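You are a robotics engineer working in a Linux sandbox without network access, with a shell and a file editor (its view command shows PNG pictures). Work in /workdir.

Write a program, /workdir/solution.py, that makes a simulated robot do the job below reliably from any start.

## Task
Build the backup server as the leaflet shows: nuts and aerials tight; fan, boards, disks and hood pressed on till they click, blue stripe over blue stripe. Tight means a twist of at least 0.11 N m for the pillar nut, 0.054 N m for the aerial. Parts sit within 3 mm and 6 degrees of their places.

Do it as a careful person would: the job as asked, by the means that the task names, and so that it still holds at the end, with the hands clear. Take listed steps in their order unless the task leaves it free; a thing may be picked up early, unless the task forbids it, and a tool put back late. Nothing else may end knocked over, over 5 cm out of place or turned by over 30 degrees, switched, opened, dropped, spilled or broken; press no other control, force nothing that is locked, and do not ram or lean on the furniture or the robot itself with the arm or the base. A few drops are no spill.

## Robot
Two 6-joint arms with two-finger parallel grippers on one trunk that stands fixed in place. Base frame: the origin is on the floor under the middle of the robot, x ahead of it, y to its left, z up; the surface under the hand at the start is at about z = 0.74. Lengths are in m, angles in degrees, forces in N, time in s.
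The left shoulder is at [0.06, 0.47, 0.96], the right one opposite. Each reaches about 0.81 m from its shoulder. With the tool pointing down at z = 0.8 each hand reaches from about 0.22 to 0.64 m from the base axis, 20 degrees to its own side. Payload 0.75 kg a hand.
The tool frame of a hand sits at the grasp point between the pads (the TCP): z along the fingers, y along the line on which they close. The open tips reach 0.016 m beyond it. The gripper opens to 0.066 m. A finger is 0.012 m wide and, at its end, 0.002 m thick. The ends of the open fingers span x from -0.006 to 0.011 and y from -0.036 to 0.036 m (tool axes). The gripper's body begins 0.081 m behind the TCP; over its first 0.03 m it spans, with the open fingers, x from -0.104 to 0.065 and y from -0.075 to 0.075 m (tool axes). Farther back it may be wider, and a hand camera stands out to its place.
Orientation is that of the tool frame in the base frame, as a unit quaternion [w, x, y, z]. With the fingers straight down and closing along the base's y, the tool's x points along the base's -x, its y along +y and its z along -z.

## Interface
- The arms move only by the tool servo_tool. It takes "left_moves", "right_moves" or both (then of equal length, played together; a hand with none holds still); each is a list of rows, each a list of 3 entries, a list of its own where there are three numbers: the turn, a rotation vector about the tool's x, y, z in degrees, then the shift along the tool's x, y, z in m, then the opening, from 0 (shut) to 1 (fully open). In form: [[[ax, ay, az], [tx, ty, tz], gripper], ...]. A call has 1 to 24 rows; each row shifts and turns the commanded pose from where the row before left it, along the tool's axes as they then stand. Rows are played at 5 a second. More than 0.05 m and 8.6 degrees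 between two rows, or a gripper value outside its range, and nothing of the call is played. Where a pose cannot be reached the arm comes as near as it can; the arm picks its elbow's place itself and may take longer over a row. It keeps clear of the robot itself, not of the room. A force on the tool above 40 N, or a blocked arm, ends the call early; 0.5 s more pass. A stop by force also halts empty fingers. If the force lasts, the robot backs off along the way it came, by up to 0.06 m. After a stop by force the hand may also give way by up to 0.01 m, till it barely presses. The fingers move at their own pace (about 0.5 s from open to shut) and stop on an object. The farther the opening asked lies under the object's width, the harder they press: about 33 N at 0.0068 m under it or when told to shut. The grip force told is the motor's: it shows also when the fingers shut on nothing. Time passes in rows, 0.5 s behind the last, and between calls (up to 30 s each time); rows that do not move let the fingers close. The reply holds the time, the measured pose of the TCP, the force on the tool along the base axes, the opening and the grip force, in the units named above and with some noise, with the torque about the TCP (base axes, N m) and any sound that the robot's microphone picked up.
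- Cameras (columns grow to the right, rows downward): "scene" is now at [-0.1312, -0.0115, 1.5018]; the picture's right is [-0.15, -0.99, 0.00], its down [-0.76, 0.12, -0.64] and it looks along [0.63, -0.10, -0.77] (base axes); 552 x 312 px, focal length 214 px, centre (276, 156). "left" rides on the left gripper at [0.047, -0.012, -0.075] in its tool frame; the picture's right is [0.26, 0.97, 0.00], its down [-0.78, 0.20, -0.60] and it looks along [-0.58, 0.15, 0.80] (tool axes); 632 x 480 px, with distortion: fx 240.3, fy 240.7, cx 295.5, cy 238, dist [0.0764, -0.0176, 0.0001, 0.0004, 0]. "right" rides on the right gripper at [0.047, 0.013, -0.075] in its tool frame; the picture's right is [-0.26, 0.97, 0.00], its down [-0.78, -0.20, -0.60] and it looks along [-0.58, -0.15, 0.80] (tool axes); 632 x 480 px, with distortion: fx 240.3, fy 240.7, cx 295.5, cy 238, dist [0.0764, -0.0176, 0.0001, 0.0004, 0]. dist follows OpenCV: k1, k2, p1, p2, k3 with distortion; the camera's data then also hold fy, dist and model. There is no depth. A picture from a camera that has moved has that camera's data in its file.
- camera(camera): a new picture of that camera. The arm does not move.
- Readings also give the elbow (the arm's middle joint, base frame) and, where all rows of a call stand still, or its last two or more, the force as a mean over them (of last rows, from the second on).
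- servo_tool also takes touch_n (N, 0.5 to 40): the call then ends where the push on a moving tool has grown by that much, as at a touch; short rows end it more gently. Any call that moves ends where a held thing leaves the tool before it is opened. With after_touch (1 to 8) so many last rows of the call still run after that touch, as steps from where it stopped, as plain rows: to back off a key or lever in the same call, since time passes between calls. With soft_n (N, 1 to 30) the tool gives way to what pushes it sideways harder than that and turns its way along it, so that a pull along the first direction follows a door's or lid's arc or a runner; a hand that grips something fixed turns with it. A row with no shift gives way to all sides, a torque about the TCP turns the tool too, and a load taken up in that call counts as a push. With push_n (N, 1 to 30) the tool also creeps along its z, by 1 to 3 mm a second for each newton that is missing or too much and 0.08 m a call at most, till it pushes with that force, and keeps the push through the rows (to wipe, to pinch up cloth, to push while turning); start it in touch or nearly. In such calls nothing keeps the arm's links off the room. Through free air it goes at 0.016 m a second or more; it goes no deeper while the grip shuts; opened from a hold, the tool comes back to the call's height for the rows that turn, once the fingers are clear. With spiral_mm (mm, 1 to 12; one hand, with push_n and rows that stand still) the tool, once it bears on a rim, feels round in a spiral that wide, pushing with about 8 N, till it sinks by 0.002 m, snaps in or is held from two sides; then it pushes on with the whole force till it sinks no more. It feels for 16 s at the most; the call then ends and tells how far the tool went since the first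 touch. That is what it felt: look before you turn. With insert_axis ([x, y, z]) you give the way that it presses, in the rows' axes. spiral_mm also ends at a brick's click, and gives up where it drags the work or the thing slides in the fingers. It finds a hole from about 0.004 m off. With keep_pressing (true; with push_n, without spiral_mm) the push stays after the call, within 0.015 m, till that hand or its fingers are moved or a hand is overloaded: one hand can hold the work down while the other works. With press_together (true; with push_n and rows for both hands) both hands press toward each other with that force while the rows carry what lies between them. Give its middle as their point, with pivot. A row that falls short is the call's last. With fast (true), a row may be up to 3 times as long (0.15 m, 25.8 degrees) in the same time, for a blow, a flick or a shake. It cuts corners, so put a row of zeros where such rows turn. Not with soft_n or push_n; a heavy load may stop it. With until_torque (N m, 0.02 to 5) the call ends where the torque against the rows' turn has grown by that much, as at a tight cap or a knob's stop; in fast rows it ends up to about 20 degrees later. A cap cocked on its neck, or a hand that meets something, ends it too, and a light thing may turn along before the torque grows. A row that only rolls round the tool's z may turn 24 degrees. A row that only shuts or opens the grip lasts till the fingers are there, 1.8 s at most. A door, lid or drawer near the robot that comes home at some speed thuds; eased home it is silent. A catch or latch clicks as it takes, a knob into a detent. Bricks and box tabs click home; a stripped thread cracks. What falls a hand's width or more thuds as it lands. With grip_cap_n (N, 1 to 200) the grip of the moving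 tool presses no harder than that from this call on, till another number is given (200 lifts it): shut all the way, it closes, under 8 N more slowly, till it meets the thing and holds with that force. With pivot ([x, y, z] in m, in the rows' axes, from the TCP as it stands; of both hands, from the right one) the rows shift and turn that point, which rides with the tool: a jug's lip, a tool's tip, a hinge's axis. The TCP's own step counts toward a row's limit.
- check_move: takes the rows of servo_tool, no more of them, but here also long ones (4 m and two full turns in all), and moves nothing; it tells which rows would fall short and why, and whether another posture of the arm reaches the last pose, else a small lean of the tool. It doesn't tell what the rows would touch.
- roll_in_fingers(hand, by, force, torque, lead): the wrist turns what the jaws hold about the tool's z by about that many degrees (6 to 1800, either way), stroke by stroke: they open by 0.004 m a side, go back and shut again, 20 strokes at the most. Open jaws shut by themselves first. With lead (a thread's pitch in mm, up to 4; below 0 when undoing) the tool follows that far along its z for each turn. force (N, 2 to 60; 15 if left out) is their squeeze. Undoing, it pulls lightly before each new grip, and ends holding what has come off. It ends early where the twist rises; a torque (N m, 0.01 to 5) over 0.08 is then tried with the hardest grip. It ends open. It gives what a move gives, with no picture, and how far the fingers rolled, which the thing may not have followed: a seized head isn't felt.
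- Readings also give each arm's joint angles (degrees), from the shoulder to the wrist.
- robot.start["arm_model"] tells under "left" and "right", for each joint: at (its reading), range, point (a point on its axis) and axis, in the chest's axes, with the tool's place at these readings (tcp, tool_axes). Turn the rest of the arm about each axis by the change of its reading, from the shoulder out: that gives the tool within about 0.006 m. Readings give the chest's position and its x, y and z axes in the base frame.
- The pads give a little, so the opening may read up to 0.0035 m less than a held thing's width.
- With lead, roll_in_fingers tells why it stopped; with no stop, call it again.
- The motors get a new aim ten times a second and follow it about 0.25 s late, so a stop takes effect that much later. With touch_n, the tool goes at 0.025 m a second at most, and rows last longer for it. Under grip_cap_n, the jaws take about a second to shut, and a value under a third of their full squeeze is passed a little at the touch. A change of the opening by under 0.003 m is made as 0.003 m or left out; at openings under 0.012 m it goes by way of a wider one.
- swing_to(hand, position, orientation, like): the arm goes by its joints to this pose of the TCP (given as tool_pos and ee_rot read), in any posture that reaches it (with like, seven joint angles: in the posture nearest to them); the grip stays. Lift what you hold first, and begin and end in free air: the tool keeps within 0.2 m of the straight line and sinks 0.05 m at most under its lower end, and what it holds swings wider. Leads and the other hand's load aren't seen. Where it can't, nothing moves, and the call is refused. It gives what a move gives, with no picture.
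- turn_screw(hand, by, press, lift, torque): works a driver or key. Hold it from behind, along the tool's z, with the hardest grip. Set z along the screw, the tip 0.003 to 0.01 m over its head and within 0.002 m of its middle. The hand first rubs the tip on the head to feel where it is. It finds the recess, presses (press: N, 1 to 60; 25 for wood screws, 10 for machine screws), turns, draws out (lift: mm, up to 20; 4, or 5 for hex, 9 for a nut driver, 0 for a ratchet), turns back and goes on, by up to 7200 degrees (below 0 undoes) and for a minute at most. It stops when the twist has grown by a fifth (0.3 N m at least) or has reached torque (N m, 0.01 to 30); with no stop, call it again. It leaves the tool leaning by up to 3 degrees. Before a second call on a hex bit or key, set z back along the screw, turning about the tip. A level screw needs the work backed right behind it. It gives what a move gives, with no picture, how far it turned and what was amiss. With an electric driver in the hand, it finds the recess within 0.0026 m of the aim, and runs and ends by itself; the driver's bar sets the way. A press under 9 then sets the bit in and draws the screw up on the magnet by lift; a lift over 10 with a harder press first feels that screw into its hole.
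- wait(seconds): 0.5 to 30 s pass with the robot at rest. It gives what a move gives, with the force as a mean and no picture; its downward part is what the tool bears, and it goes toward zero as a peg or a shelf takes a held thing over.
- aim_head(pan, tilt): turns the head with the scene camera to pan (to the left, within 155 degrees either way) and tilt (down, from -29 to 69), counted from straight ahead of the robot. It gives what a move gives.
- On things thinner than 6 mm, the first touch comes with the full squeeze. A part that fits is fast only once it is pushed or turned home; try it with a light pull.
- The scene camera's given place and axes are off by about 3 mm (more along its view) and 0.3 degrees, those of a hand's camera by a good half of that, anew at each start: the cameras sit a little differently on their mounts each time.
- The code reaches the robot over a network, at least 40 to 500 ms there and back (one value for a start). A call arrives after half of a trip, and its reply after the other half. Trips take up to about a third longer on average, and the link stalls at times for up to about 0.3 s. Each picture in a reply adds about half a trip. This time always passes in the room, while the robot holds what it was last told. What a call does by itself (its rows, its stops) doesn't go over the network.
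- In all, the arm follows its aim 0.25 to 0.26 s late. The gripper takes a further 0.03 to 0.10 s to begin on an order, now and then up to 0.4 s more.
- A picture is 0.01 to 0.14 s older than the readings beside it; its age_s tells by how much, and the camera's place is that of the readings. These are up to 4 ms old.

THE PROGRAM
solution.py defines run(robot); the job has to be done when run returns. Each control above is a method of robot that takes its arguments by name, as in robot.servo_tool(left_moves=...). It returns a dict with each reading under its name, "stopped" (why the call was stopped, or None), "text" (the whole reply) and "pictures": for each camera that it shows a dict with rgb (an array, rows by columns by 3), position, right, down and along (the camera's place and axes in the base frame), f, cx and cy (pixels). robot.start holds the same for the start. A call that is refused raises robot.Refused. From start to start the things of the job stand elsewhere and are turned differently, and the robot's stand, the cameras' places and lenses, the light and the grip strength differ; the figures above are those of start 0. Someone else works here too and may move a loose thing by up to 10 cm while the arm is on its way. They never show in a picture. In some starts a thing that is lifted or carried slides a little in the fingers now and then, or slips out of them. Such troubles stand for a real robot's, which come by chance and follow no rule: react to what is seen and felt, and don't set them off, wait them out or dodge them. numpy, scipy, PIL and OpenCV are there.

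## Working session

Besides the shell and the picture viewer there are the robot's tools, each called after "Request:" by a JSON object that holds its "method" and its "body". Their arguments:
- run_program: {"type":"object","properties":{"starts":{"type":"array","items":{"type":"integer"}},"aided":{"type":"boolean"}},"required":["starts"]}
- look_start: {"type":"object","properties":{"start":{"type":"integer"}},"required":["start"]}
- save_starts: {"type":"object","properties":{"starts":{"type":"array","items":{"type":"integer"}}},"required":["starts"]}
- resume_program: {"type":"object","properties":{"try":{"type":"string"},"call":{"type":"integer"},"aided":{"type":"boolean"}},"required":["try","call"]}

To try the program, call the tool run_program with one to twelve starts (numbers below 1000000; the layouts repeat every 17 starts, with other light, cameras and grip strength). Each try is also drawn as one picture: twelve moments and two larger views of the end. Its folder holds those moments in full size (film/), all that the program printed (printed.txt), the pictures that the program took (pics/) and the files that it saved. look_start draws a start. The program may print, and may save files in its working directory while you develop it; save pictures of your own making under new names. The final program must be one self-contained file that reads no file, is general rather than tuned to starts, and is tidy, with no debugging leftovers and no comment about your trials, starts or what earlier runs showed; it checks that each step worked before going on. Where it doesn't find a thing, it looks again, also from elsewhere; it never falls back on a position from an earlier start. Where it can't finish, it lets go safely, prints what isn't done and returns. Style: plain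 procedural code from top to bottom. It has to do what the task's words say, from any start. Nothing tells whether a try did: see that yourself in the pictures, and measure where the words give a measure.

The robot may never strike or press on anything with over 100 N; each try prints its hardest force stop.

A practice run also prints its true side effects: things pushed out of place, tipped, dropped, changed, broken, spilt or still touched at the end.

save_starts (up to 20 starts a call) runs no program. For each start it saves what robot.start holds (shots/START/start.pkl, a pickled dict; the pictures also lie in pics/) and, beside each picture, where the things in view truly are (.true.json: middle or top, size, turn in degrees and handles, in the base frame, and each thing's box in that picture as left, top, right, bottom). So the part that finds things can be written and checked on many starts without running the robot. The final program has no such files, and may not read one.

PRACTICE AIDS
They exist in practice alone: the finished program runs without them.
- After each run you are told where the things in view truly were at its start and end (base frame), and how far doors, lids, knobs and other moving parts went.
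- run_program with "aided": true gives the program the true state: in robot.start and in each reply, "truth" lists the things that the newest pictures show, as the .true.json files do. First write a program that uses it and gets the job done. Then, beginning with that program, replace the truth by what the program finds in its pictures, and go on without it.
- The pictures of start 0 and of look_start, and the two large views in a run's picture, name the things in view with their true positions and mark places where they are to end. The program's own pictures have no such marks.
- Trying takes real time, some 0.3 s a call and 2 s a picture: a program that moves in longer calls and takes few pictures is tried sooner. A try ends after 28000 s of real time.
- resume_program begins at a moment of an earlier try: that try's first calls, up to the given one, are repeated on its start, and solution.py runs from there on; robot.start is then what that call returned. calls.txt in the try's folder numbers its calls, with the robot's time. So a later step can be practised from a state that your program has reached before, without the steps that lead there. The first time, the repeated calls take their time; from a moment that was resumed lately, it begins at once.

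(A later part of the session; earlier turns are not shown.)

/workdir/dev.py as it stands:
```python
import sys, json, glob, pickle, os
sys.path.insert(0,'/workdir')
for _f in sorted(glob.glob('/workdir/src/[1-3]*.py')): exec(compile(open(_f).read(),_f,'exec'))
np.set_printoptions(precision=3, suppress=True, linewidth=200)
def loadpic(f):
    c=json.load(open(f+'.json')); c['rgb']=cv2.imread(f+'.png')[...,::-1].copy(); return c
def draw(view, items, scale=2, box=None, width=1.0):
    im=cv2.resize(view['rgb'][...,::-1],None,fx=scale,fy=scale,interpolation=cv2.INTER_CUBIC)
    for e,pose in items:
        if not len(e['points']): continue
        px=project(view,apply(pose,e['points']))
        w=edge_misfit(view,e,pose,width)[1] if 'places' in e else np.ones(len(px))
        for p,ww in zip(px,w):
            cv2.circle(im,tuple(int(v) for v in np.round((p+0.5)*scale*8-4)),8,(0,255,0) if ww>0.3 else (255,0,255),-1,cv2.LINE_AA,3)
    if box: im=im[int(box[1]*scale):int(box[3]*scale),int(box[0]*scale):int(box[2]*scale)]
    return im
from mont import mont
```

```bash
cd /workdir && cat src/45_looking.py; cat exp/dev.py exp/fitlog.py; cat lg.sh
```

```text
# ---------------------------------------------------------------- looking

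def take_view(hand):
    view = make_view(listen(SESSION["robot"].camera(camera=hand))["pictures"][hand])
    view.update(hand=hand, width=ARMS[hand]["width"], joints=joints_for(hand, view["told"] @ inverse(MOUNTS[hand])))
    ARMS[hand]["joints"] = view["joints"]
    stand_at(hand, view["joints"])
    return view


def recall(view):
    """Puts the hand, in thought, where it was when it took this view."""
    stand_at(view["hand"], view["joints"])
    return view


def back_to_now():
    for hand in HANDS:
        stand_at(hand, ARMS[hand]["joints"])


def fingers_of(hand, width):
    return [(FINGERS[side], pose_of(hand) @ shift(y=side * width / 2)) for side in SIDES]


def bodies_before(hand, but=None):
    """All known things, the gap before the table, and the other hand if it is at work, with their poses."""
    worker = other(hand)
    return ([(shape_of(name), pose_of(name)) for name in THINGS if name in NODES and name != but]
            + [(FLOOR, shift(SESSION.get("near", 0.18), 0, TABLE_Z))]
            + (fingers_of(worker, ARMS[worker]["width"]) + [(HAND_BODY, pose_of(worker))] if held_by(worker) else []))


def bodies_in(view, but=None):
    """The hand's own fingers and all that is before them, with their poses in the camera's frame."""
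    eye = inverse(pose_of(view["hand"] + " camera"))
    return [(shape, eye @ pose) for shape, pose in fingers_of(view["hand"], view["width"]) + bodies_before(view["hand"], but)]


def take_in(view, name, fit, floor):
    """Lets the filter learn from a fit, but never more than `floor` allows."""
    soften = np.linalg.inv(np.eye(6) + fit["told"] @ floor)
    learn(view["hand"] + " camera", name, soften @ fit["told"], soften @ (fit["told"] + fit["trust"]) @ fit["twist"])


def finger_edges(view, pose):
    """Points on those outlines of the two fingers that stand dark against what lies behind them."""
    tip, heel = np.array([8.54, 0.05, 16.66]), np.array([-1.85, 0.05, 16.66])
    lines = ((tip, heel, np.linspace(0.25, 0.75, 5)), (heel, np.array([-23.14, 5.72, -45]), np.linspace(0.04, 0.85, 30)),
             (tip, np.array([19.95, 30.21, -45]), np.linspace(0.04, 0.45, 30)))
    points = np.vstack([a + np.outer(shares, b - a) for a, b, shares in lines]) * MM + Y * view["width"] / 2
    steps = np.vstack([np.tile(unit(b - a), (len(shares), 1)) for a, b, shares in lines]) * MM
    points, steps, inside = (np.vstack([v * (1, side, 1) for side in SIDES]) for v in (points, steps, 0 * points + points.mean(0)))
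    edges = dict(points=points, steps=steps, signed=np.ones(len(points), bool))
    pixels, normals = edge_pixels(view, edges, pose)
    outward = np.sign(((pixels - project(view, apply(pose, inside))) * normals).sum(1))
    return dict(edges, change=np.outer(outward, (150.0, 150, 150)))


def look_at_fingers(view):
    """The empty fingers tell how the camera sits on its mount."""
    hand = view["hand"]
    pose, doubt = between(hand + " camera", hand), doubt_between(hand + " camera", hand)
    edges, trust = finger_edges(view, pose), np.linalg.inv(doubt)
    twist, told, share = settle_twist(view, edges, pose, likely_twists(view, edges, pose, doubt, 1)[0], trust, 3)
    if share > 0.5:
        take_in(view, hand, dict(twist=twist, told=told, trust=trust), spread(0.3, 0.3))


def calibrate(views):
    """Looks at each hand's fingers before the brightest background that its views offer."""
    for hand in HANDS:
        own = [view for view in views if view["hand"] == hand]
        merged = dict(own[-1], image=np.max([view["image"] for view in own], axis=0))
        merged.pop("slopes", None)
        look_at_fingers(recall(merged))


def fit_thing(view, name, extra=0):
    camera = view["hand"] + " camera"
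    doubt = doubt_between(camera, name) + spread(0.05, 0.05) + extra
    shaded = name == "case" and holder_of("hood") and norm(between("case", "hood")[:2, 3]) < 0.05
    shape = SHAPES["shaded case"] if shaded else shape_of(name)
    return fit_shape(view, shape, between(camera, name), doubt, bodies_in(view, name), pose_of(camera)[2, :3])


def notice(view, name, shifted=np.zeros((6, 6)), mover=None):
    """Looks for a thing where it should be, or within the doubt `shifted` by which it or `mover` may have gone.

    True if it is there, False if not, None if this view cannot tell.
    """
    fit = fit_thing(view, name, shifted)
    if fit is None:
        return None
    if fit["share"] < (0.42 if shifted.any() else 0.22 if root_of(name) in SESSION["dim"] else 0.33) or fit["surprise"] > 6:
        return False
    shape = shape_of(name)
    loosen(mover or name, shifted)
    take_in(view, name, fit, spread_about(frame(p=fit["edges"]["points"].mean(0)), 0.12, 0.012 / norm(shape["high"] - shape["low"])))
    return True


def face_of(name):
    """What shows of a thing: of the closed case, that is the hood."""
    return "hood" if name == "case" and in_place("hood") else name


def creep(shifts, turns):
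    """The doubt that comes of a thing sliding on the table."""
    return spread((shifts, shifts, 0.1), (0.1, 0.1, turns))


def slip(hand, shifts, turns):
    """The doubt that comes of the held part sliding between the pads."""
    return spread_about(ARMS[hand]["grip"]["pads"], (shifts, 0.03, shifts), (0.1, turns, 0.1))


def shown(view, name):
    """How large a thing stands in a view, counting only what is not hidden."""
    eye, shape = inverse(pose_of(recall(view)["hand"] + " camera")), shape_of(name)
    probes = np.array([(x, y, 0.8) for x in np.linspace(0, 1, 4) for y in np.linspace(0, 1, 4)])
    points = apply(eye @ pose_of(name), shape["low"] + (shape["high"] - shape["low"]) * probes)
    clear = in_picture(view, project(view, points)) & (points[:, 2] > 0.02)
    others = bodies_in(view, name)[:len(FINGERS) if name in HOLDERS else None]
    clear &= cast(points / points[:, 2:], others, eye[:3, 2])[0] > points[:, 2]
    return clear.mean() ** 2 * max(-unit(points.mean(0)) @ eye[:3, 2], 0) / norm(points.mean(0))


def make_sure(view, name):
    """Learns from a view where a thing is, and what it rides on. Breaks off if they are gone."""
    root = root_of(name)
    seen = [notice(view, face_of(root))]
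    if seen == [False]:
        seen = [any(notice(view, face_of(root), creep(*far), root) for far in ((3, 2), (8, 4)))]
    if face_of(name) != face_of(root) and (seen != [False] or kind_of(name) not in EDGE_ON):
        seen.append(notice(view, face_of(name)))
    if False in seen and True not in seen:
        lose(root)


def look(hand, *names):
    """Takes a picture and learns from it where the held part and these things are."""
    view, held = take_view(hand), held_by(hand)
    if held is None:
        look_at_fingers(view)
    elif kind_of(held) not in EDGE_ON:
        loosen(held, slip(hand, 0.25, 0.25))
        if notice(view, held) is False:
            notice(view, held, slip(hand, 4, 9))
    for name in names:
        make_sure(view, name)
    return view


def look_round(view, but=None):
    """Checks that the other things in plain view are still in their places."""
    for name in THINGS:
        if name in NODES and NODES[name]["parent"] is None and name not in SESSION["dim"] | {but}:
            if shown(view, face_of(name)) > 3:
                make_sure(view, name)
# ---- development harness (not part of the final program)
import pickle, time, os
_LOG=[None]; _N=[0]; _TRUTH={}
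KIND={'server case':'case','server hood':'hood','slotted holder':'card holder','peg holder':'peg holder','cooling fan':'fan','pillar nut':'nut','heat sink':'heat sink','processor':'processor','aerial':'aerial','hard disk':'disk','memory module':'memory','wireless card':'wireless card'}
np.set_printoptions(precision=2,suppress=True,linewidth=200)
def log(*a):
    if _LOG[0] is None: _LOG[0]=open('log.txt','a')
    _LOG[0].write(' '.join(map(str,('[%d]'%_N[0],)+a))+'\n'); _LOG[0].flush()
def say(*a): log(*a); print(*a)
def tw(T): t=to_twist(T); return np.round(np.r_[t[:3]/MM,t[3:]/DEG],1)
class Spy:
    def __init__(s,r): s.r=r; s.start=r.start; s.Refused=r.Refused
    def __getattr__(s,k):
        def f(**kw):
            _N[0]+=1; rep=getattr(s.r,k)(**kw)
            if rep.get('truth') is not None and rep.get('pictures'): _TRUTH['now']=rep['truth']
            lines=[l for l in rep.get('text','').replace('. ','.\n').split('\n') if any(w in l.lower() for w in ('click','snap','thud','crack','sound','heard','left the','slid','slip'))]
            if rep.get('stopped') or lines: log('   <%s>'%k,rep.get('stopped'),lines)
            return rep
        return f
def save(tag):
    pickle.dump((NODES,DOUBT,ARMS,{k:v for k,v in SESSION.items() if k!='robot'},_N[0]),open('ck_%s.pkl'%tag.replace(' ','_'),'wb')); log('CHECKPOINT',tag,'call',_N[0])
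def load(robot,path):
    n,d,a,s,c=pickle.load(open(path,'rb')); NODES.update(n); DOUBT[:]=d; ARMS.update(a)
    for h in HANDS:
        ARMS[h].setdefault('drift',np.zeros(6))
        if held_by(h): ARMS[h]['grip']=next(g for g in GRIPS[kind_of(held_by(h))] if np.allclose(g['pose'],ARMS[h]['grip']['pose']))
    pass; SESSION.update(dict(astray=set(),dim=set(),origins={},misses=[]),**s); SESSION.update(robot=Spy(robot),heard=""); _N[0]=c
def truth(name):
    ts=[t for t in _TRUTH.get('now',[]) if KIND.get(t['name'])==kind_of(name)]
    if not ts or name not in NODES: return None
    c=apply(pose_of(name),(shape_of(name)['low']+shape_of(name)['high'])/2); t=min(ts,key=lambda t:norm(t['centre']-c))
    return 'true %s yaw %s tilt %s est-true %s'%(t['centre'],t['yaw'],t['tilt'],np.round((c-t['centre'])/MM,0))
_notice=notice; _take_view=take_view; _fit_thing=fit_thing; _LAST={}
def fit_thing(view,name,*a,**k):
    _LAST['fit']=f=_fit_thing(view,name,*a,**k); return f
def notice(view,name,*a,**k):
    r=_notice(view,name,*a,**k); f=_LAST['fit']
    if view.get('call')==_N[0] and not SESSION.get('quiet'):
        log('   see',name,r,f and 'share %.2f n %d surprise %.1f %s'%(f['share'],len(f['edges']['points']),f['surprise'],np.round(np.r_[f['twist'][:3]/MM,f['twist'][3:]/DEG],1)))
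        if f:
            im=view.setdefault('drawn',cv2.resize(view['rgb'][...,::-1],None,fx=2,fy=2,interpolation=cv2.INTER_CUBIC)); e=f['edges']
            for p,w in zip(project(view,apply(f['pose'],e['points'])),edge_misfit(view,e,f['pose'],1.0)[1]):
                cv2.circle(im,tuple(int(v) for v in np.round((p+0.5)*16-4)),8,(0,255,0) if w>0.3 else (255,0,255),-1,cv2.LINE_AA,3)
            cv2.imwrite('see_%04d.jpg'%_N[0],im)
    return r
def take_view(hand):
    v=_take_view(hand); v['call']=_N[0]; return v
def state(h): a=ARMS[h]; return 'F %s T %s w %.1f sq %.0f'%(a['force'],a['torque'],a['width']/MM,a['squeeze'])
def _wrap(fname,after=None):
    f=globals()[fname]
    def g(*a,**k):
        d=lambda x: x if isinstance(x,str) else ('lean %s w %.0f at %s'%(x['lean'],x['width']/MM,np.round(x['pads'][:3,3]/MM)) if isinstance(x,dict) else (np.round(np.r_[x[:3,3]/MM,heading(x)/DEG,np.arccos(np.clip(x[2,2],-1,1))/DEG]).astype(int) if getattr(x,'shape',0)==(4,4) else (x if np.isscalar(x) else '.')))
        log(fname,*[d(x) for x in a]); t=time.time(); r=f(*a,**k)
        if after: log('  ',fname,'done %.0fs'%(time.time()-t),after(*a))
        return r
    globals()[fname]=g
_wrap('pick',lambda h,n,*a:(state(h),tw(NODES[n]['pose']@ARMS[h]['grip']['pose'])))
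_wrap('put',lambda h,*a:state(h)); _wrap('let_go',lambda h,*a:state(h)); _wrap('plan_case_path',lambda *a:''); _wrap('next_hop',lambda *a:'')
def rel(n,seat): t=off_seat(n,seat); return np.round(np.r_[t[:3]/MM,t[3:]/DEG],1)
def inhand(h): return tw(NODES[held_by(h)]['pose']@ARMS[h]['grip']['pose']) if held_by(h) else None
_roll=roll
def roll(h,angle,*a):
    r=_roll(h,angle,*a); log('     roll %.0f twist %.2f w %.1f'%(angle/DEG,twist_on(h),ARMS[h]['width']/MM)); return r
_push=push_down
def push_down(h,seat,height,force,*a):
    r=_push(h,seat,height,force,*a); n=held_by(h); log('     push to %.1f %dN ->'%(height/MM,force),rel(n,SEATS[n][1])[:3],np.round(r[3:]/DEG,1),state(h)); return r
_watch=watch
def watch(h):
    n=held_by(h); a=rel(n,SEATS[n][1]); _watch(h); log('   WATCH',n,a,'->',rel(n,SEATS[n][1]))
_wrap('square_up',lambda h:inhand(h)); _wrap('start_thread',lambda h,s:state(h)); _wrap('take_again',lambda h,n,*a:(state(h),np.round(between(h,n)[:3,3]/MM,1),truth(n)))
_wrap('line_up',lambda h,*a:inhand(h)); [_wrap(k,lambda n,v:n in NODES and (NODES[n]['parent'],np.round(pose_of(n)[:3,3]/MM),np.round(pose_of(n)[2,2],2),truth(n))) for k in ('find_small','find_large')]; _wrap('lose');  _wrap('set_down'); _wrap('step_back')
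_wrap('draw_case',lambda p:(tw(inverse(pose_of('case'))@p[-1]),truth('case')))
_look=look
def look(h,*n):
    v=_look(h,*n); k=held_by(h)
    if k=='case': T=pose_of(k); log('     carrying',np.round(np.r_[T[:3,3]/MM,heading(T)/DEG,T[2,:2]/DEG],1),inhand(h),'load %.1f'%ARMS[h]['load'],state(h),truth(k))
    elif k: log('     held',k,inhand(h),truth(k))
    return v
_move=move; MOVES=[]
def move(h,stops,pace=0.03,free=True):
    import inspect
    q0=ARMS[h]['joints'].copy(); sl=ARMS[h]['slack'].copy(); _move(h,stops,pace,free); a=ARMS[h]
    e=jacobian(h,stops[-1])[:3]@(a['joints']-stops[-1])
    with open('moves.pkl','ab') as f: pickle.dump(dict(n=_N[0],hand=h,start=([q0]+stops)[-2],q0=q0,goal=stops[-1],aim=a['aim'].copy(),got=a['joints'].copy(),slack=sl,load=a['load'],wrench=on_part(h,stops[-1],a['load']*Z),held=held_by(h),free=free,pace=pace,by=inspect.stack()[1].function),f)
_build_in=build_in
def build_in(n):
    t=time.time(); c=_N[0]; r=_build_in(n); log('BUILT',n,r,'calls',_N[0]-c,'real %.0f'%(time.time()-t),truth(n)); save('done '+n); return r
_print=print
_SET=[0]; MAXSET=[8]
def print(*a):
    log('PRINT',*a); _print('[%d]'%_N[0],*a)
    if str(a[0]).startswith('Setback'):
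        _SET[0]+=1; save('setback%d'%_SET[0])
        if _SET[0]>=MAXSET[0]: raise RuntimeError('too many setbacks')
def say(*a): print(*a)
_wake=wake_arms
def wake_arms(r): _wake(Spy(r))
_survey=first_survey
def first_survey(): _survey(); save('survey')
_run=run
def run(r):
    try: _run(r)
    except RuntimeError as e: _print('ABORT',e)
_close=close_on
def close_on(h,n,g):
    try: _close(h,n,g)
    except Trouble: log('   MISSED',n,'wanted %.1f'%(g['width']/MM),_W[0]); raise
_W=[None]; _sw=set_width
def set_width(h,w):
    _sw(h,w)
    if w==0: _W[0]=state(h)
#!/bin/bash
# lg.sh RUN from to [all]
f=$(ls -d runs/$1*)/log.txt
if [ -z "$4" ]; then
awk -F'[][]' -v a=$2 -v b=$3 '$2>=a && $2<=b' $f | grep -v "see .* True share 0.[5-9].*surprise [0-2]" | grep -v "let_go\|next_hop\|plan_case_path \.\|step_back\|  roll " | sed 's/  */ /g; s/array(//g' | cut -c1-150
else awk -F'[][]' -v a=$2 -v b=$3 '$2>=a && $2<=b' $f | sed 's/  */ /g; s/array(//g' | cut -c1-150; fi
```

```bash
cd /workdir && cat src/47_search.py
```

```text
# ---------------------------------------------------------------- searching the table

CELL = 3 * MM
CELLS = np.stack(np.meshgrid(np.arange(0.14, 0.72, CELL), np.arange(-0.45, 0.60, CELL), indexing="ij"), -1)
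LYING = {"nut": at(-20, 0, 4.46) @ spin(Y, 82.3 * DEG), "aerial": at(-40, 0, 7.1) @ spin(Y, 91.8 * DEG)}
# The colour that gives a thing away, the height at which it shows (mm), and the turns that its patch leaves open.
SIGNS = {"case": ("board", 10, (0, 180)), "hood": ("hood", 86, (0, 180)), "card holder": ("wood", 14, (0, 180)),
         "peg holder": ("wood", 14, (0, 180)), "fan": ("red", 10, (0, 22, 45, 67)), "nut": ("brass", 8, (0, 180)),
         "heat sink": ("fins", 20, (0, 22, 45, 67, 90, 112, 135, 157)),
         "aerial": ("black", 8, (0, 180))}


def rests_of(name):
    """The ways in which a thing may rest on the table."""
    return ([LYING[kind_of(name)]] if kind_of(name) in LYING else []) + [np.eye(4)]


def tint(rgb):
    """Redness, blueness and brightness, as logarithms against the table's colour."""
    level = np.log((np.asarray(rgb, np.float32) + 8) / (np.array(LOOKS["table"][0], np.float32) + 8))
    return np.stack([level[..., 0] - level[..., 1], level[..., 2] - level[..., 1], level[..., 1]], -1)


def likeness(view, look):
    """How much each pixel looks like this material, from 0 to 1."""
    if "tint" not in view:
        view["tint"] = tint(view["image"] / view["gain"].astype(np.float32))
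    aim = tint(LOOKS[{"fins": "table", "black": "soot"}.get(look, look)][0])
    colour, strength = view["tint"][..., :2], norm(aim[:2])
    if strength < 0.2:
        off = (view["tint"] - aim) / (0.07 + 0.1 * strength, 0.07 + 0.1 * strength, {"table": 0.5, "hood": 0.3, "black": 0.45}.get(look, 0.7))
    else:
        along, across = colour @ aim[:2] / strength, colour @ (aim[1], -aim[0]) / strength
        off = np.dstack([np.log(np.maximum(along, 1e-3) / strength) / (0.45 if look == "wood" else 0.75),
                         np.arctan2(across, along) / 0.25, (view["tint"][..., 2] - aim[2]) / 0.8])
    like = np.exp(-0.5 * (np.square(np.square(off))).sum(-1)).astype(np.float32)
    if look == "fins":
        grey = np.log(view["rgb"].mean(-1, dtype=np.float32) + 20)
        stripes = cv2.medianBlur(cv2.blur(np.abs(grey - cv2.medianBlur(grey, 5)), (3, 3)), 5)
        like = cv2.blur(like, (5, 5)) * np.clip(stripes / 0.04 - 0.5, 0, 1)
    return like


def camera_of(view):
    node = NODES[view["hand"]]
    return tool_pose(view["hand"], view["joints"] + node["offsets"]) @ NODES[view["hand"] + " camera"]["pose"]


def table_map(views, look, height, but=None):
    """For each cell of the table, the best likeness that any view shows at this height over it.

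    Fingers and shaded walls are black too, so for that look only cells count that nothing known hides.
    """
    points = np.dstack([CELLS, np.full(CELLS.shape[:2], TABLE_Z + height)])
    best = np.zeros(CELLS.shape[:2], np.float32)
    for view in views:
        seen = apply(inverse(camera_of(view)), points)
        pixels = project(view, seen)
        shows = in_picture(view, pixels) & (seen[..., 2] > 0.05)
        if look == "black":
            shows &= SESSION["bare"] > 0.012
            shows[shows] = cast(seen[shows] / seen[shows, 2:], bodies_in(recall(view), but), Z)[0] > seen[shows, 2]
            shows = cv2.erode(shows.astype(np.uint8), np.ones((3, 3)))
        best = np.maximum(best, sample(likeness(view, look), pixels) * shows)
    return best


def stencil(shape, rest, look):
    """The thing from above: positive where it has this look, negative on a band round that patch."""
    size = int(np.abs(apply(rest, [shape["low"], shape["high"]])).max() * 1.5 / CELL + 7)
    inside = np.zeros((2 * size + 1, 2 * size + 1), np.uint8)
    for solid in [solid for solid in shape["solids"] if solid["look"] == look or solid["seen"] == 1]:
        outline = apply(rest, solid_corners(solid))[:, 1::-1] / CELL + size
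        cv2.fillConvexPoly(inside, cv2.convexHull(np.round(outline * 16).astype(np.int32)), int(solid["look"] == look), shift=4)
    outer = cv2.fillConvexPoly(inside.copy(), cv2.convexHull(cv2.findNonZero(inside)), 1)
    band = cv2.dilate(outer, np.ones((11, 11))) - cv2.dilate(outer, np.ones((3, 3)))
    return (inside / inside.sum() - band / band.sum()).astype(np.float32)


def likely_places(name, views, rest, count):
    """The poses on the table at which the views show the most of the thing's colour."""
    look, height, turns = SIGNS[kind_of(name)]
    found = table_map(views, look, height * MM, name)
    for thing in THINGS:
        if thing in NODES and not rides_on(thing, name) and pose_of(thing)[2, 3] < TABLE_Z + 0.05:
            if SIGNS.get(kind_of(thing), ("",))[0] == look or kind_of(thing) in ("hood", "disk"):
                found[covered(thing, CELL)] = 0
    if kind_of(name) == "aerial":
        found += covered("hood", 0) * table_map(views, look, pose_of("hood")[2, 3] - TABLE_Z + (86 + height) * MM, name)
    kernel = stencil(shape_of(name), rest, look)
    yaws = np.arange(0, 360 if name == "case" else 180, 5 if len(turns) < 3 else 30)
    middle = (len(kernel) // 2,) * 2
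    scores = np.array([cv2.filter2D(found, -1, cv2.warpAffine(kernel, cv2.getRotationMatrix2D(middle, float(yaw), 1), kernel.shape),
                                    borderType=cv2.BORDER_CONSTANT) for yaw in yaws])
    best, places = scores.max(0), []
    while len(places) < count and best.max() > 0.15:
        cell = np.unravel_index(best.argmax(), best.shape)
        places.append([flat(*CELLS[cell], (yaws[scores[:, cell[0], cell[1]].argmax()] + extra) * DEG) for extra in turns])
        best[norm(CELLS - CELLS[cell]) < 0.025] = 0
    return places


def best_first(views, name):
    worth = [shown(view, name) for view in views]
    return [views[i] for i in np.argsort(worth)[::-1] if worth[i] > 0.05 * max(worth)]


def support(view, name):
    """The share of a thing's edges that the view shows at their places."""
    eye = inverse(pose_of(recall(view)["hand"] + " camera"))
    pose = eye @ pose_of(name)
    edges = visible_edges(view, shape_of(name), pose, bodies_in(view), eye[:3, 2])
    if len(edges["points"]) < 8:
        return 0.25
    find_edges(view, edges, pose, 4)
    return edge_misfit(view, edges, pose, 2.5)[1].mean()


def stands_out(view, name):
    """From 0 to 1, how well the view's colours tell a rod from what would show without it. Edges alone are too few."""
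    if kind_of(name) not in RODS:
        return 1.0
    eye = inverse(pose_of(recall(view)["hand"] + " camera"))
    points = apply(eye @ pose_of(name), np.outer(np.linspace(0.1, 0.9, 12), shape_of(name)["high"] * Z)[:, None] + 2 * MM * circle(4))
    points = points.reshape(-1, 3)
    (depth, there, _), (behind, gone, _) = (cast(points / points[:, 2:], bodies_in(view, but), eye[:3, 2]) for but in (None, name))
    seen, there, gone = tint(sample(view["image"], project(view, points)[None])[0] / view["gain"]), tint(there), tint(gone)
    shares = ((seen - gone) * (there - gone)).sum(1) / np.maximum(norm(there - gone), 0.1) ** 2
    votes = np.sign(shares - (0.25 if kind_of(name) == "nut" else 0.5)) * (norm(there - gone) > 0.6)
    return np.clip(2.5 * votes[depth < behind].sum() / max((depth < behind).sum(), 8), 0, 1)


def stored_in(holder):
    return [part for part in STORES if STORES[part][0] == holder and part not in SESSION["origins"]]


def lay(name, place, rest, shifts, turns):
    """Notes a thing as resting on the table; a holder is noted with its parts."""
    rolls = kind_of(name) in RODS and rest[2, 2] < 0.9
    note(name, None, place @ rest,
         spread_about(inverse(rest), (shifts, shifts, 7 if rolls else 0.2), (0.1, 15 if rolls else 0.1, turns)))
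    for part in stored_in(name):
        note(part, name, STORES[part][1], spread((0.5, 0.5, 0.2), 1.0))


def on_top(name, place, rest):
    """The place, lifted till the thing lies on what is there."""
    lifted = frame(p=np.outer(np.arange(0, 0.11, 2 * MM), Z)) @ place
    return lifted[(clearance(lifted @ rest, balls_of(name), [name], table=False) > -1.5 * MM).argmax()]


def credit(name):
    """How credible a thing is where it is noted: not at all where its twin is, and less where the fingers have missed it."""
    if any(kind_of(twin) == kind_of(name) and norm(between(twin, name)[:3, 3]) < 8 * MM
           for twin in THINGS if twin in NODES and twin != name):
        return 0
    return 0.75 ** sum(missed == name and norm(place - pose_of(name)[:3, 3]) < 0.012 for missed, place in SESSION["misses"])


def trial_places(name, views, rest):
    """Fits a thing at its likely places. Gives each one that a view bears out, with its score."""
    trials, turns = [], 3 if name in LARGE else 9
    for places in likely_places(name, views, rest, 3):
        if name not in LARGE:
            tops = [on_top(name, place, rest) for place in places]
            places = [top for top in tops if top[2, 3] > TABLE_Z + 4 * MM] + places
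        lay(name, places[0], rest, 4, turns)
        for view in best_first(views, name)[:1 if name in LARGE else 2]:
            for place in places:
                lay(name, place, rest, 4, turns)
                fit = fit_thing(recall(view), name)
                if fit is not None and fit["share"] > 0.3:
                    NODES[name]["pose"] = pose_of(view["hand"] + " camera") @ fit["pose"]
                    shares = [fit["share"]] + [support(view, part) for part in stored_in(name)]
                    score = np.mean(shares) * (1 - 5 / len(fit["edges"]["points"])) * stands_out(view, name)
                    trials += [(score * credit(name), place, rest, turns)] if score > 0.36 and credit(name) else []
        if trials and max(trial[0] for trial in trials) > 0.62:
            break
    return trials


def search(name, views, rests):
    """Looks for a thing anywhere on the table, resting in one of these ways, and notes it. False if no view shows it."""
    before = beliefs()
    trials = [trial for rest in rests for trial in trial_places(name, views, rest)]
    if not trials:
        believe(*before)
        return False
    place, rest, turns = max(trials, key=lambda trial: trial[0])[1:]
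    lay(name, place, rest, 4, turns)
    for view in best_first(views, name):
        notice(recall(view), name)
    return True


def ground(name):
    """Takes in that a loose part touches what lies under it."""
    drops = np.arange(10, -18, -0.25) * MM
    gaps = clearance(frame(p=np.outer(drops, Z)) @ pose_of(name), balls_of(name), [name])
    clear = gaps > min(gaps[0] - 0.1 * MM, 0)
    if not clear.all():
        level = frame(pose_of(name)[:3, :3].T)
        insist(None, name, above(pose_of(name), drops[clear.argmin()]), spread_about(level, (50, 50, 0.4), 90))


def think_again(views):
    """Goes through the views once more from the present estimate, which is now near enough for every fit."""
    DOUBT[:] = 0
    for hand in HANDS:
        loosen(hand, WOBBLE)
        loosen(hand + " camera", MOUNT_DOUBT)
        loosen(hand + " joints", 0.15 * OFFSETS_DOUBT)
    calibrate(views)
    found = [name for name in THINGS if name in NODES and NODES[name]["parent"] is None]
    for name in found:
        rest = rests_of(name)[0]
        lay(name, pose_of(name) @ inverse(rest), rest, 4, 3)
    for name in found:
        for view in best_first(views, name):
            notice(recall(view), name)
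        if kind_of(name) in RODS:
            ground(name)


def distance_from(cells):
    return cv2.distanceTransform((~cells).astype(np.uint8), cv2.DIST_L2, 5) * CELL


def covered(name, margin, pose=None):
    """The cells of the table that lie under a thing or within this margin of it."""
    shape, pose = shape_of(name), pose_of(name) if pose is None else pose
    corners = apply(pose, shape["low"] + (shape["high"] - shape["low"]) * np.array(list(np.ndindex(2, 2, 2))))
    cells = np.zeros(CELLS.shape[:2], np.uint8)
    cv2.fillConvexPoly(cells, cv2.convexHull(np.round((corners[:, :2] - CELLS[0, 0])[:, ::-1] / CELL).astype(np.int32)), 1)
    return distance_from(cells > 0) <= margin


def map_the_table(views):
    """Notes for each cell how far it is from the table's edges and from things that are no part of the job."""
    bare = table_map(views, "table", 0) > 0.3
    under = np.any([covered(name, 0) for name in THINGS], axis=0)
    rows, columns = np.flatnonzero(under.any(1)), np.flatnonzero(under.any(0))
    SESSION["far"] = CELLS[rows[-1], 0, 0] + 0.01
    bare |= np.any([covered(name, 0.045 if name == "hood" else 0.02) for name in THINGS], axis=0)
    near = np.flatnonzero(bare[:, columns[0]:columns[-1]].mean(1) > 0.75)[0]
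    SESSION["near"] = CELLS[near, 0, 0]
    bare[:near] = bare[rows[-1] + 4:] = bare[:, :max(columns[0] - 3, 0)] = False
    bare = cv2.medianBlur(bare.astype(np.uint8), 5)
    SESSION["bare"] = cv2.distanceTransform(np.pad(bare, 1), cv2.DIST_L2, 5)[1:-1, 1:-1] * CELL


def camera_at(x, y, z, tip, swivel):
    """A hand's camera that looks down, tipped forward and swivelled by so many degrees."""
    return frame(turn(Z, swivel * DEG) @ turn(Y, -tip * DEG) @ np.array([[0, 1, 0], [1, 0, 0], [0, 0, -1]]), (x, y, z))


LOOKOUTS = ({"left": ((0.30, 0.13, 1.09, 22, 0), (0.31, 0.10, 1.12, 48, -10), (0.33, 0.33, 1.12, 50, 5), (0.29, 0.32, 1.13, 28, 0)),
             "right": ((0.30, -0.13, 1.09, 20, 0), (0.28, -0.06, 1.12, 38, 10), (0.34, -0.14, 1.12, 52, 0))},
            {"left": ((0.42, 0.19, 1.08, 38, -30), (0.47, 0.32, 1.08, 34, 0), (0.29, 0.05, 1.08, 24, -20), (0.38, 0.46, 1.10, 25, 0)),
             "right": ((0.42, -0.19, 1.08, 38, 30), (0.47, -0.33, 1.08, 32, 10), (0.30, -0.30, 1.08, 15, 0))})


def views_from(lookouts):
    views = []
    for hand in HANDS:
        if held_by(hand) != "hood":
            park(other(hand))
            if not held_by(hand):
                set_width(hand, FULL_WIDTH)
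            for lookout in lookouts[hand]:
                travel(hand, joints_for(hand, camera_at(*lookout) @ inverse(MOUNTS[hand])))
                views.append(take_view(hand))
            park(hand)
    return views


def first_survey():
    """Finds all that the job needs, and maps the table."""
    views = []
    for lookouts in LOOKOUTS:
        views += views_from(lookouts)
        calibrate(views)
        missing = [name for name in LARGE + ("fan", "heat sink", "nut 1", "nut 2")
                   if name not in NODES and not search(name, views, rests_of(name)[:1])]
        if not missing:
            think_again(views)
            map_the_table(views)
        back_to_now()
        if not missing:
            return
    raise Trouble("not found: " + ", ".join(missing))


def still_near(name, views):
    """Looks for a thing within a few centimetres of where it was."""
    face = face_of(name)
    return any([notice(recall(view), face, creep(shifts, shifts / 2), name)
                for view, shifts in zip(best_first(views, face), (8, 2, 2))])


def sits_on_seat(name):
    """True if a part stands on its seat, whether fast or not."""
    offs = np.array([to_twist(pose) for pose in inverse(SEATS[name][1]) @ between(SEATS[name][0], name) @ seat_turns(name)])
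    return norm(offs * (1, 1, 0.5, 0.02, 0.02, 0.01)).min() < 3.5 * MM


def find_large(name, views):
    """Notes where the views show the case, the hood or a holder that has gone astray. False if they do not."""
    if name in NODES and still_near(name, views):
        return True
    if face_of(name) == name:
        return search(name, views, rests_of(name))
    seat = SEATS["hood"][1]
    if not search("hood", views, [seat]):
        return False
    note("case", None, pose_of("hood") @ inverse(seat), creep(2, 1))
    note("hood", "case", seat, spread(0.2, 0.1))
    return True


def haunts(name):
    """Where a part may be (parent, pose, doubt): where it was, where it was taken from, and on its seat.

    The processor has no colour that gives it away, so it is also tried all round those places.
    """
    base, seat = SEATS[name]
    nodes = [node for node in (NODES.get(name), SESSION["origins"].get(name)) if node]
    if name in SESSION["origins"] and (base == "case" or in_place(base)):
        nodes.append(dict(parent=base, pose=seat @ shift(z=2 * MM)))
    places = [(node["parent"], node["pose"], spread(2, 3)) for node in nodes]
    if name == "processor":
        ends, spots = np.array([(pose_of(parent) @ pose)[:2, 3] for parent, pose, _ in places]), CELLS[::12, ::12].reshape(-1, 2)
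        near = (norm(spots[:, None] - ends).mean(1) < norm(ends - ends.mean(0)).mean() + 0.08) & (SESSION["bare"][::12, ::12].ravel() > 0)
        places += [(None, on_top(name, flat(*spot, 0), np.eye(4)), spread((8, 8, 1), (0.5, 0.5, 18))) for spot in spots[near]]
    return places


def find_small(name, views):
    """Notes where the views best show a part that has gone astray. False if nowhere."""
    before, trials, base = beliefs(), [], SEATS[name][0]
    for haunt in haunts(name) + [None]:
        believe(*before)
        if haunt:
            note(name, *haunt)
            found = any([notice(recall(view), name) for view in best_first(views, name)[:2]])
        else:
            found = kind_of(name) in SIGNS and search(name, views, rests_of(name))
        share = np.mean([support(view, name) * stands_out(view, name) for view in best_first(views, name)[:2]] or 0) if found else 0
        trials += [(share * credit(name), beliefs())] if share > 0.4 and credit(name) else []
    believe(*max(trials, key=lambda trial: trial[0])[1] if trials else before)
    if trials and base in NODES and sits_on_seat(name):
        attach(name, base)
    elif trials and NODES[name]["parent"] in (None, base):
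        attach(name, None)
        ground(name)
    if trials:
        SESSION["origins"].setdefault(name, dict(NODES[name]))
    return bool(trials)


def find_strays():
    """Looks all over the table for the things that have gone astray."""
    views = []
    for lookouts in LOOKOUTS:
        if not SESSION["astray"]:
            return
        views += views_from(lookouts)
        for name in LARGE:
            if name not in SESSION["astray"] and NODES[name]["parent"] is None:
                still_near(name, views)
        for name in sorted(SESSION["astray"], key=lambda name: (name not in LARGE, THINGS.index(name))):
            was = pose_of(name)[:3, 3] if name in NODES else np.zeros(3)
            if (find_large if name in LARGE else find_small)(name, views):
                SESSION["astray"].remove(name)
                if norm(pose_of(name)[:3, 3] - was) < 5 * MM and name not in [missed for missed, _ in SESSION["misses"]]:
                    SESSION["dim"].add(name)
        back_to_now()
    if SESSION["astray"]:
        raise Trouble("nowhere to be seen: " + ", ".join(SESSION["astray"]))
```

```bash
cd /workdir && ./lg.sh 060_start134 860 1100 | head -120
```

```text
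[868] find_large hood .
[868] find_large done 1s (None, [ 559., -197., 740.]), np.float64(1.0), 'true [0.562, -0.195, 0.792] yaw 5.0 tilt 0 est-true [-4. -2. -0.]')
[868] pick right hood [ 559 -197 740 5 0] lean -16 w 14 at [ 0. 0. 96.]
[877] pick done 8s ('F [-0.8 -1. 4.4] T [ 0.03 -0.08 -0.03] w 15.6 sq 33', [-0.1, -0. , 0.1, 0. , -0.1, -0. ]))
[879] held hood [-0.2 -0.2 0. -0.1 0.1 -0. ] true [0.562, -0.196, 0.82] yaw 6.0 tilt 0 est-true [-4. -2. -0.]
[879] line_up right [ 0 0 10 0 0] 0.013900000000000001 False
[882] held hood [-0.2 -0.2 0.1 -0. -0. -0. ] true [0.354, 0.041, 0.844] yaw -1.0 tilt 0 est-true [-1. 1. -1.]
[889] WATCH hood [-0.3 -2.1 41.5 -0.4 0.2 0.5] -> [-1.2 -3. 38.8 -0.7 -0. 0.3]
[891] held hood [-0.2 -0.3 0.1 -0. -0. -0. ] true [0.355, 0.041, 0.817] yaw -2.0 tilt 0 est-true [-1. -0. -1.]
[893] line_up done 18s [-0.2 -0.3 0.1 -0. -0. -0. ]
[894] push to 7.4 0N -> [0.1 0.1 7.5] [ 0.1 -0. 0.1] F [-0.4 0.1 -0.7] T [-0.04 0.02 0.03] w 15.6 sq 33
[895] push to 2.5 3N -> [-0.3 0.4 0.5] [ 0. -0.1 0.1] F [0.9 1. 2.5] T [ 0.01 -0.07 -0.02] w 15.6 sq 33
[896] push to 0.0 9N -> [0.2 0.7 0.4] [ 0. -0. -0.1] F [-2.8 -7.3 8.5] T [ 0.17 -0.26 0.03] w 15.6 sq 33
[897] push to 0.0 14N -> [-0.6 0.4 0.6] [ 0.4 0. -0. ] F [2.1 4.1 4.5] T [ 0.13 -0.41 0.03] w 15.6 sq 33
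[898] push to 0.0 19N -> [-0.4 0.7 0.2] [ 0.1 -0.1 -0. ] F [ 1.7 1. 17.9] T [-0.14 -0.04 -0.01] w 15.6 sq 33
[899] <servo_tool> None ['heard: snap']
[899] push to 0.0 24N -> [-0.9 1.1 -0.8] [ 0.3 0.4 -0.1] F [ 1.7 1.9 20.7] T [ 0.01 -0.19 0.18] w 15.6 sq 33
[903] BUILT hood True calls 82 real 87 true [0.355, 0.043, 0.802] yaw -2.0 tilt 0 est-true [-1. 0. -0.]
[903] CHECKPOINT done hood call 903
[903] pick right aerial 1 [ 363 -192 754 -31 0] lean -20 w 14 at [ 0. 0. 14.]
[907] see aerial 1 False share 0.03 n 41 surprise 1.4 [-1.9 0. 0. -0.1 -0.9 -0. ]
[909] see aerial 1 False share 0.08 n 44 surprise 0.7 [-0.3 -0.1 0. 0.6 -0.1 0. ]
[912] lose aerial 1
[912] MISSED aerial 1 wanted 13.6 F [-1. -0.7 1.3] T [-0.02 0.03 -0.04] w 0.0 sq 26
[912] PRINT Setback with the aerial 1: the aerial 1 is not where it was
[912] CHECKPOINT setback4 call 912
[943] find_large peg holder .
[943] find_large done 0s (None, [ 363., -163., 741.]), np.float64(1.0), 'true [0.364, -0.216, 0.751] yaw -91.0 tilt 0 est-true [-1. 53. 1.]')
[943] find_small aerial 1 .
[943] find_small done 3s ('peg holder', [ 362., -214., 755.]), np.float64(1.0), 'true [0.364, -0.266, 0.796] yaw -90.0 tilt 0 est-true [-2. 53. 1.]')
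[970] find_small aerial 1 .
[970] find_small done 4s ('peg holder', [ 362., -219., 755.]), np.float64(1.0), 'true [0.364, -0.266, 0.796] yaw -90.0 tilt 0 est-true [-2. 48. 1.]')
[970] PRINT Setback with the aerial 1: nowhere to be seen: aerial 1
[970] CHECKPOINT setback5 call 970
[997] find_small aerial 1 .
[997] find_small done 3s ('peg holder', [ 362., -222., 755.]), np.float64(1.0), 'true [0.364, -0.266, 0.796] yaw -90.0 tilt 0 est-true [-1. 44. 1.]')
[1024] find_small aerial 1 .
[1024] find_small done 5s ('peg holder', [ 362., -225., 755.]), np.float64(1.0), 'true [0.364, -0.266, 0.796] yaw -90.0 tilt 0 est-true [-1. 41. 2.]')
[1024] PRINT Setback with the aerial 1: nowhere to be seen: aerial 1
[1024] CHECKPOINT setback6 call 1024
[1051] find_small aerial 1 .
[1051] find_small done 2s ('peg holder', [ 362., -228., 756.]), np.float64(1.0), 'true [0.364, -0.266, 0.796] yaw -90.0 tilt 0 est-true [-1. 38. 2.]')
[1078] find_small aerial 1 .
[1078] find_small done 5s ('peg holder', [ 360., -266., 754.]), np.float64(1.0), 'true [0.364, -0.266, 0.796] yaw -90.0 tilt 0 est-true [-5. -0. -0.]'
[1078] pick right aerial 1 [ 360 -266 754 -91 1] lean -20 w 14 at [ 0. 0. 14.]
[1088] pick done 10s ('F [-1.9 -3. 2.7] T [ 0.02 0.06 -0.02] w 12.6 sq 33', [-0.4, -0. , -0. , -0. , -0.1, 0. ]))
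[1090] held aerial 1 [-0.6 0. 0.3 -0.1 -0.1 0. ] true [0.364, -0.265, 0.825] yaw -90.0 tilt 0 est-true [-5. -1. 0.]
[1090] line_up right [-75 52 89 120 0] 0.011800000000000001 False
[1094] held aerial 1 [-0.6 0. 0.3 -0.1 0. 0. ] true [0.28, 0.095, 0.922] yaw 119.0 tilt 0 est-true [-0. 1. 0.]
[1096] held aerial 1 [-0.6 0. 0.3 -0.1 0.1 0. ] true [0.281, 0.098, 0.894] yaw 118.0 tilt 0 est-true [-1. 0. 0.]
[1097] line_up done 10s [-0.6 0. 0.3 -0.1 0.1 0. ]
[1100] push to 5.3 2N -> [-2.5 -0.9 8.5] [-0.1 -0.4 -0.1] F [0.5 1.5 8. ] T [-0.04 0.11 -0.01] w 12.6 sq 33
```

```bash
cd /workdir && grep -n "PRINT" runs/060_start137*/log.txt; ./lg.sh 060_start137 690 770 | head -90
```

```text
552:[735] PRINT Setback with the hood: the hood does not go home
744:[987] PRINT The server is built.
[694] see hood True share 0.64 n 351 surprise 3.2 [-2.2 -0.9 -2. -0.7 0.4 0.1]
[698] pick done 10s ('F [0.5 0.4 4.8] T [0.16 0.24 0.13] w 15.6 sq 32', [ 1.4, -0. , -1.6, -0. , 0.1, 0. ]))
[700] held hood [ 2.4 -0.1 -1.4 0. 0.2 0. ] true [0.523, -0.249, 0.822] yaw 1.0 tilt 0 est-true [ 5. -2. -1.]
[700] line_up right [ 0 0 10 0 0] 0.013900000000000001 False
[705] held hood [ 2.3 -0.2 -1. 0.3 0.1 0.1] true [0.335, 0.049, 0.839] yaw 88.0 tilt 1 est-true [ 2. -1. 0.]
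[713] WATCH hood [-3.4 3.3 36.4 0.2 0.7 -0.2] -> [-3.2 3. 33.2 0.3 1.2 -0.1]
[715] held hood [ 2.4 -0.2 -0.9 0.2 0.1 0.2] true [0.337, 0.05, 0.821] yaw 88.0 tilt 0 est-true [ 3. 0. -0.]
[722] line_up done 29s [ 2.4 -0.2 -0.9 0.2 0.1 0.2]
[723] push to 7.4 0N -> [-0.7 0.6 4.8] [0.1 0.2 0.1] F [ 0.4 0.8 -0.5] T [-0.07 0.04 0.05] w 15.6 sq 32
[724] push to 0.0 3N -> [-0.2 0.8 3.2] [-0.1 -0.4 -0. ] F [ 4.4 7.8 -2.7] T [-0.09 -0.08 0.01] w 15.6 sq 32
[725] push to 0.0 3N -> [1.4 0.6 1.5] [-0.4 -0.1 0.1] F [-3.6 -6.2 1.9] T [ 0.28 -0.19 0.01] w 15.6 sq 32
[726] push to 0.0 9N -> [1.5 0.6 2.2] [-0.3 -0.5 0.1] F [3.7 8.1 0.3] T [ 0.16 -0.27 -0.05] w 15.6 sq 32
[727] push to 0.0 14N -> [2. 0.4 0.8] [-0.1 -0.3 0.1] F [-0.8 -1.3 13.5] T [ 0.36 -0.06 -0.03] w 15.6 sq 33
[728] push to 0.0 19N -> [1.4 0.9 1.7] [-0.4 -0.5 0.2] F [ 5. 11.4 6.9] T [ 0.26 -0.12 -0.07] w 15.6 sq 32
[729] push to 0.0 24N -> [1.7 0. 0.7] [-0.2 -0.2 0.2] F [ 1.6 6.5 26.2] T [-0.1 0.25 0.01] w 15.6 sq 32
[731] push to 0.0 14N -> [1.5 0.8 0.9] [-0.1 -0.1 0.2] F [ 0.3 0.6 14.6] T [ 0.22 0.26 -0.01] w 15.6 sq 32
[732] push to 0.0 24N -> [1.1 0.8 1.6] [-0.5 -0.4 0.2] F [ 5.3 12.4 11.9] T [-0.06 -0.14 -0.08] w 15.6 sq 31
[733] push to 0.0 29N -> [1.4 0.7 0.7] [-0.2 -0.2 0.1] F [-0.7 2.5 24.5] T [0.18 0.12 0.05] w 15.6 sq 32
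[734] push to 0.0 33N -> [1.2 0.5 1.1] [-0.5 -0.3 0.2] F [ 6.5 15. 20.4] T [0.16 0.08 0.03] w 15.6 sq 32
[735] PRINT Setback with the hood: the hood does not go home
[735] CHECKPOINT setback1 call 735
[736] line_up right [ 0 0 10 0 0] 0.013900000000000001 True
[739] see hood True share 0.63 n 227 surprise 3.7 [-1.4 -0.3 0.1 -0.2 0.9 -0. ]
[739] held hood [ 2.5 -0.3 -1. 0. -0.7 0.2] true [0.338, 0.052, 0.853] yaw 88.0 tilt 1 est-true [ 3. -1. -0.]
[745] WATCH hood [-0.1 -0.9 50.2 -0.5 0.4 -0.1] -> [ 1. -2.7 52.7 -0.8 0.2 -0.1]
[747] held hood [ 2.6 -0.3 -1. -0.1 -0.8 0.2] true [0.337, 0.048, 0.814] yaw 88.0 tilt 1 est-true [2. 0. 1.]
[749] line_up done 17s [ 2.6 -0.3 -1. -0.1 -0.8 0.2]
[750] push to 7.4 0N -> [0.3 0.3 6.7] [-0.1 -0. -0.1] F [-0.1 0. -0.8] T [-0.07 0.05 0.07] w 15.6 sq 32
[751] push to 1.7 3N -> [0.5 0.5 0.4] [ 0.1 -0. -0.1] F [-4.5 -6.3 2.5] T [ 0.15 -0.37 0.06] w 15.6 sq 32
[752] push to 0.0 9N -> [1. 0.2 0.3] [-0.2 -0.1 -0. ] F [ 0.2 -1.4 11.3] T [0.16 0.1 0.06] w 15.6 sq 33
[753] push to 0.0 14N -> [1.1 0.2 0.1] [-0.2 -0.3 -0.1] F [-0.7 0. 14.8] T [-0.06 -0.1 -0.07] w 15.6 sq 32
[754] push to 0.0 19N -> [ 1. -0.2 0.2] [-0.1 0. -0. ] F [ 0.4 2.1 21.5] T [-0.02 0.29 0.04] w 15.6 sq 32
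[755] <servo_tool> None ['heard: snap']
[755] push to 0.0 24N -> [ 0.5 0.4 -0.9] [-0.2 -0.1 -0. ] F [ 4.9 12. 13.6] T [-0.06 0.28 -0.06] w 15.6 sq 32
[759] BUILT hood True calls 72 real 106 true [0.337, 0.051, 0.802] yaw 88.0 tilt 0 est-true [ 3. -1. 1.]
[759] CHECKPOINT done hood call 759
[759] pick right aerial 1 [ 322 -215 754 -98 0] lean 0 w 14 at [ 0. 0. 16.]
[768] pick done 9s ('F [0.4 1. 5.3] T [-0.02 0.08 -0.02] w 12.5 sq 32', [-1. , 0. , -0.4, 0. , 0.2, -0. ]))
[770] held aerial 1 [-1.3 0.2 -1.6 0.6 1.4 -0. ] true [0.318, -0.216, 0.827] yaw -98.0 tilt 1 est-true [3. 0. 1.]
[770] line_up right [-75 52 89 -45 0] 0.011800000000000001 False
```

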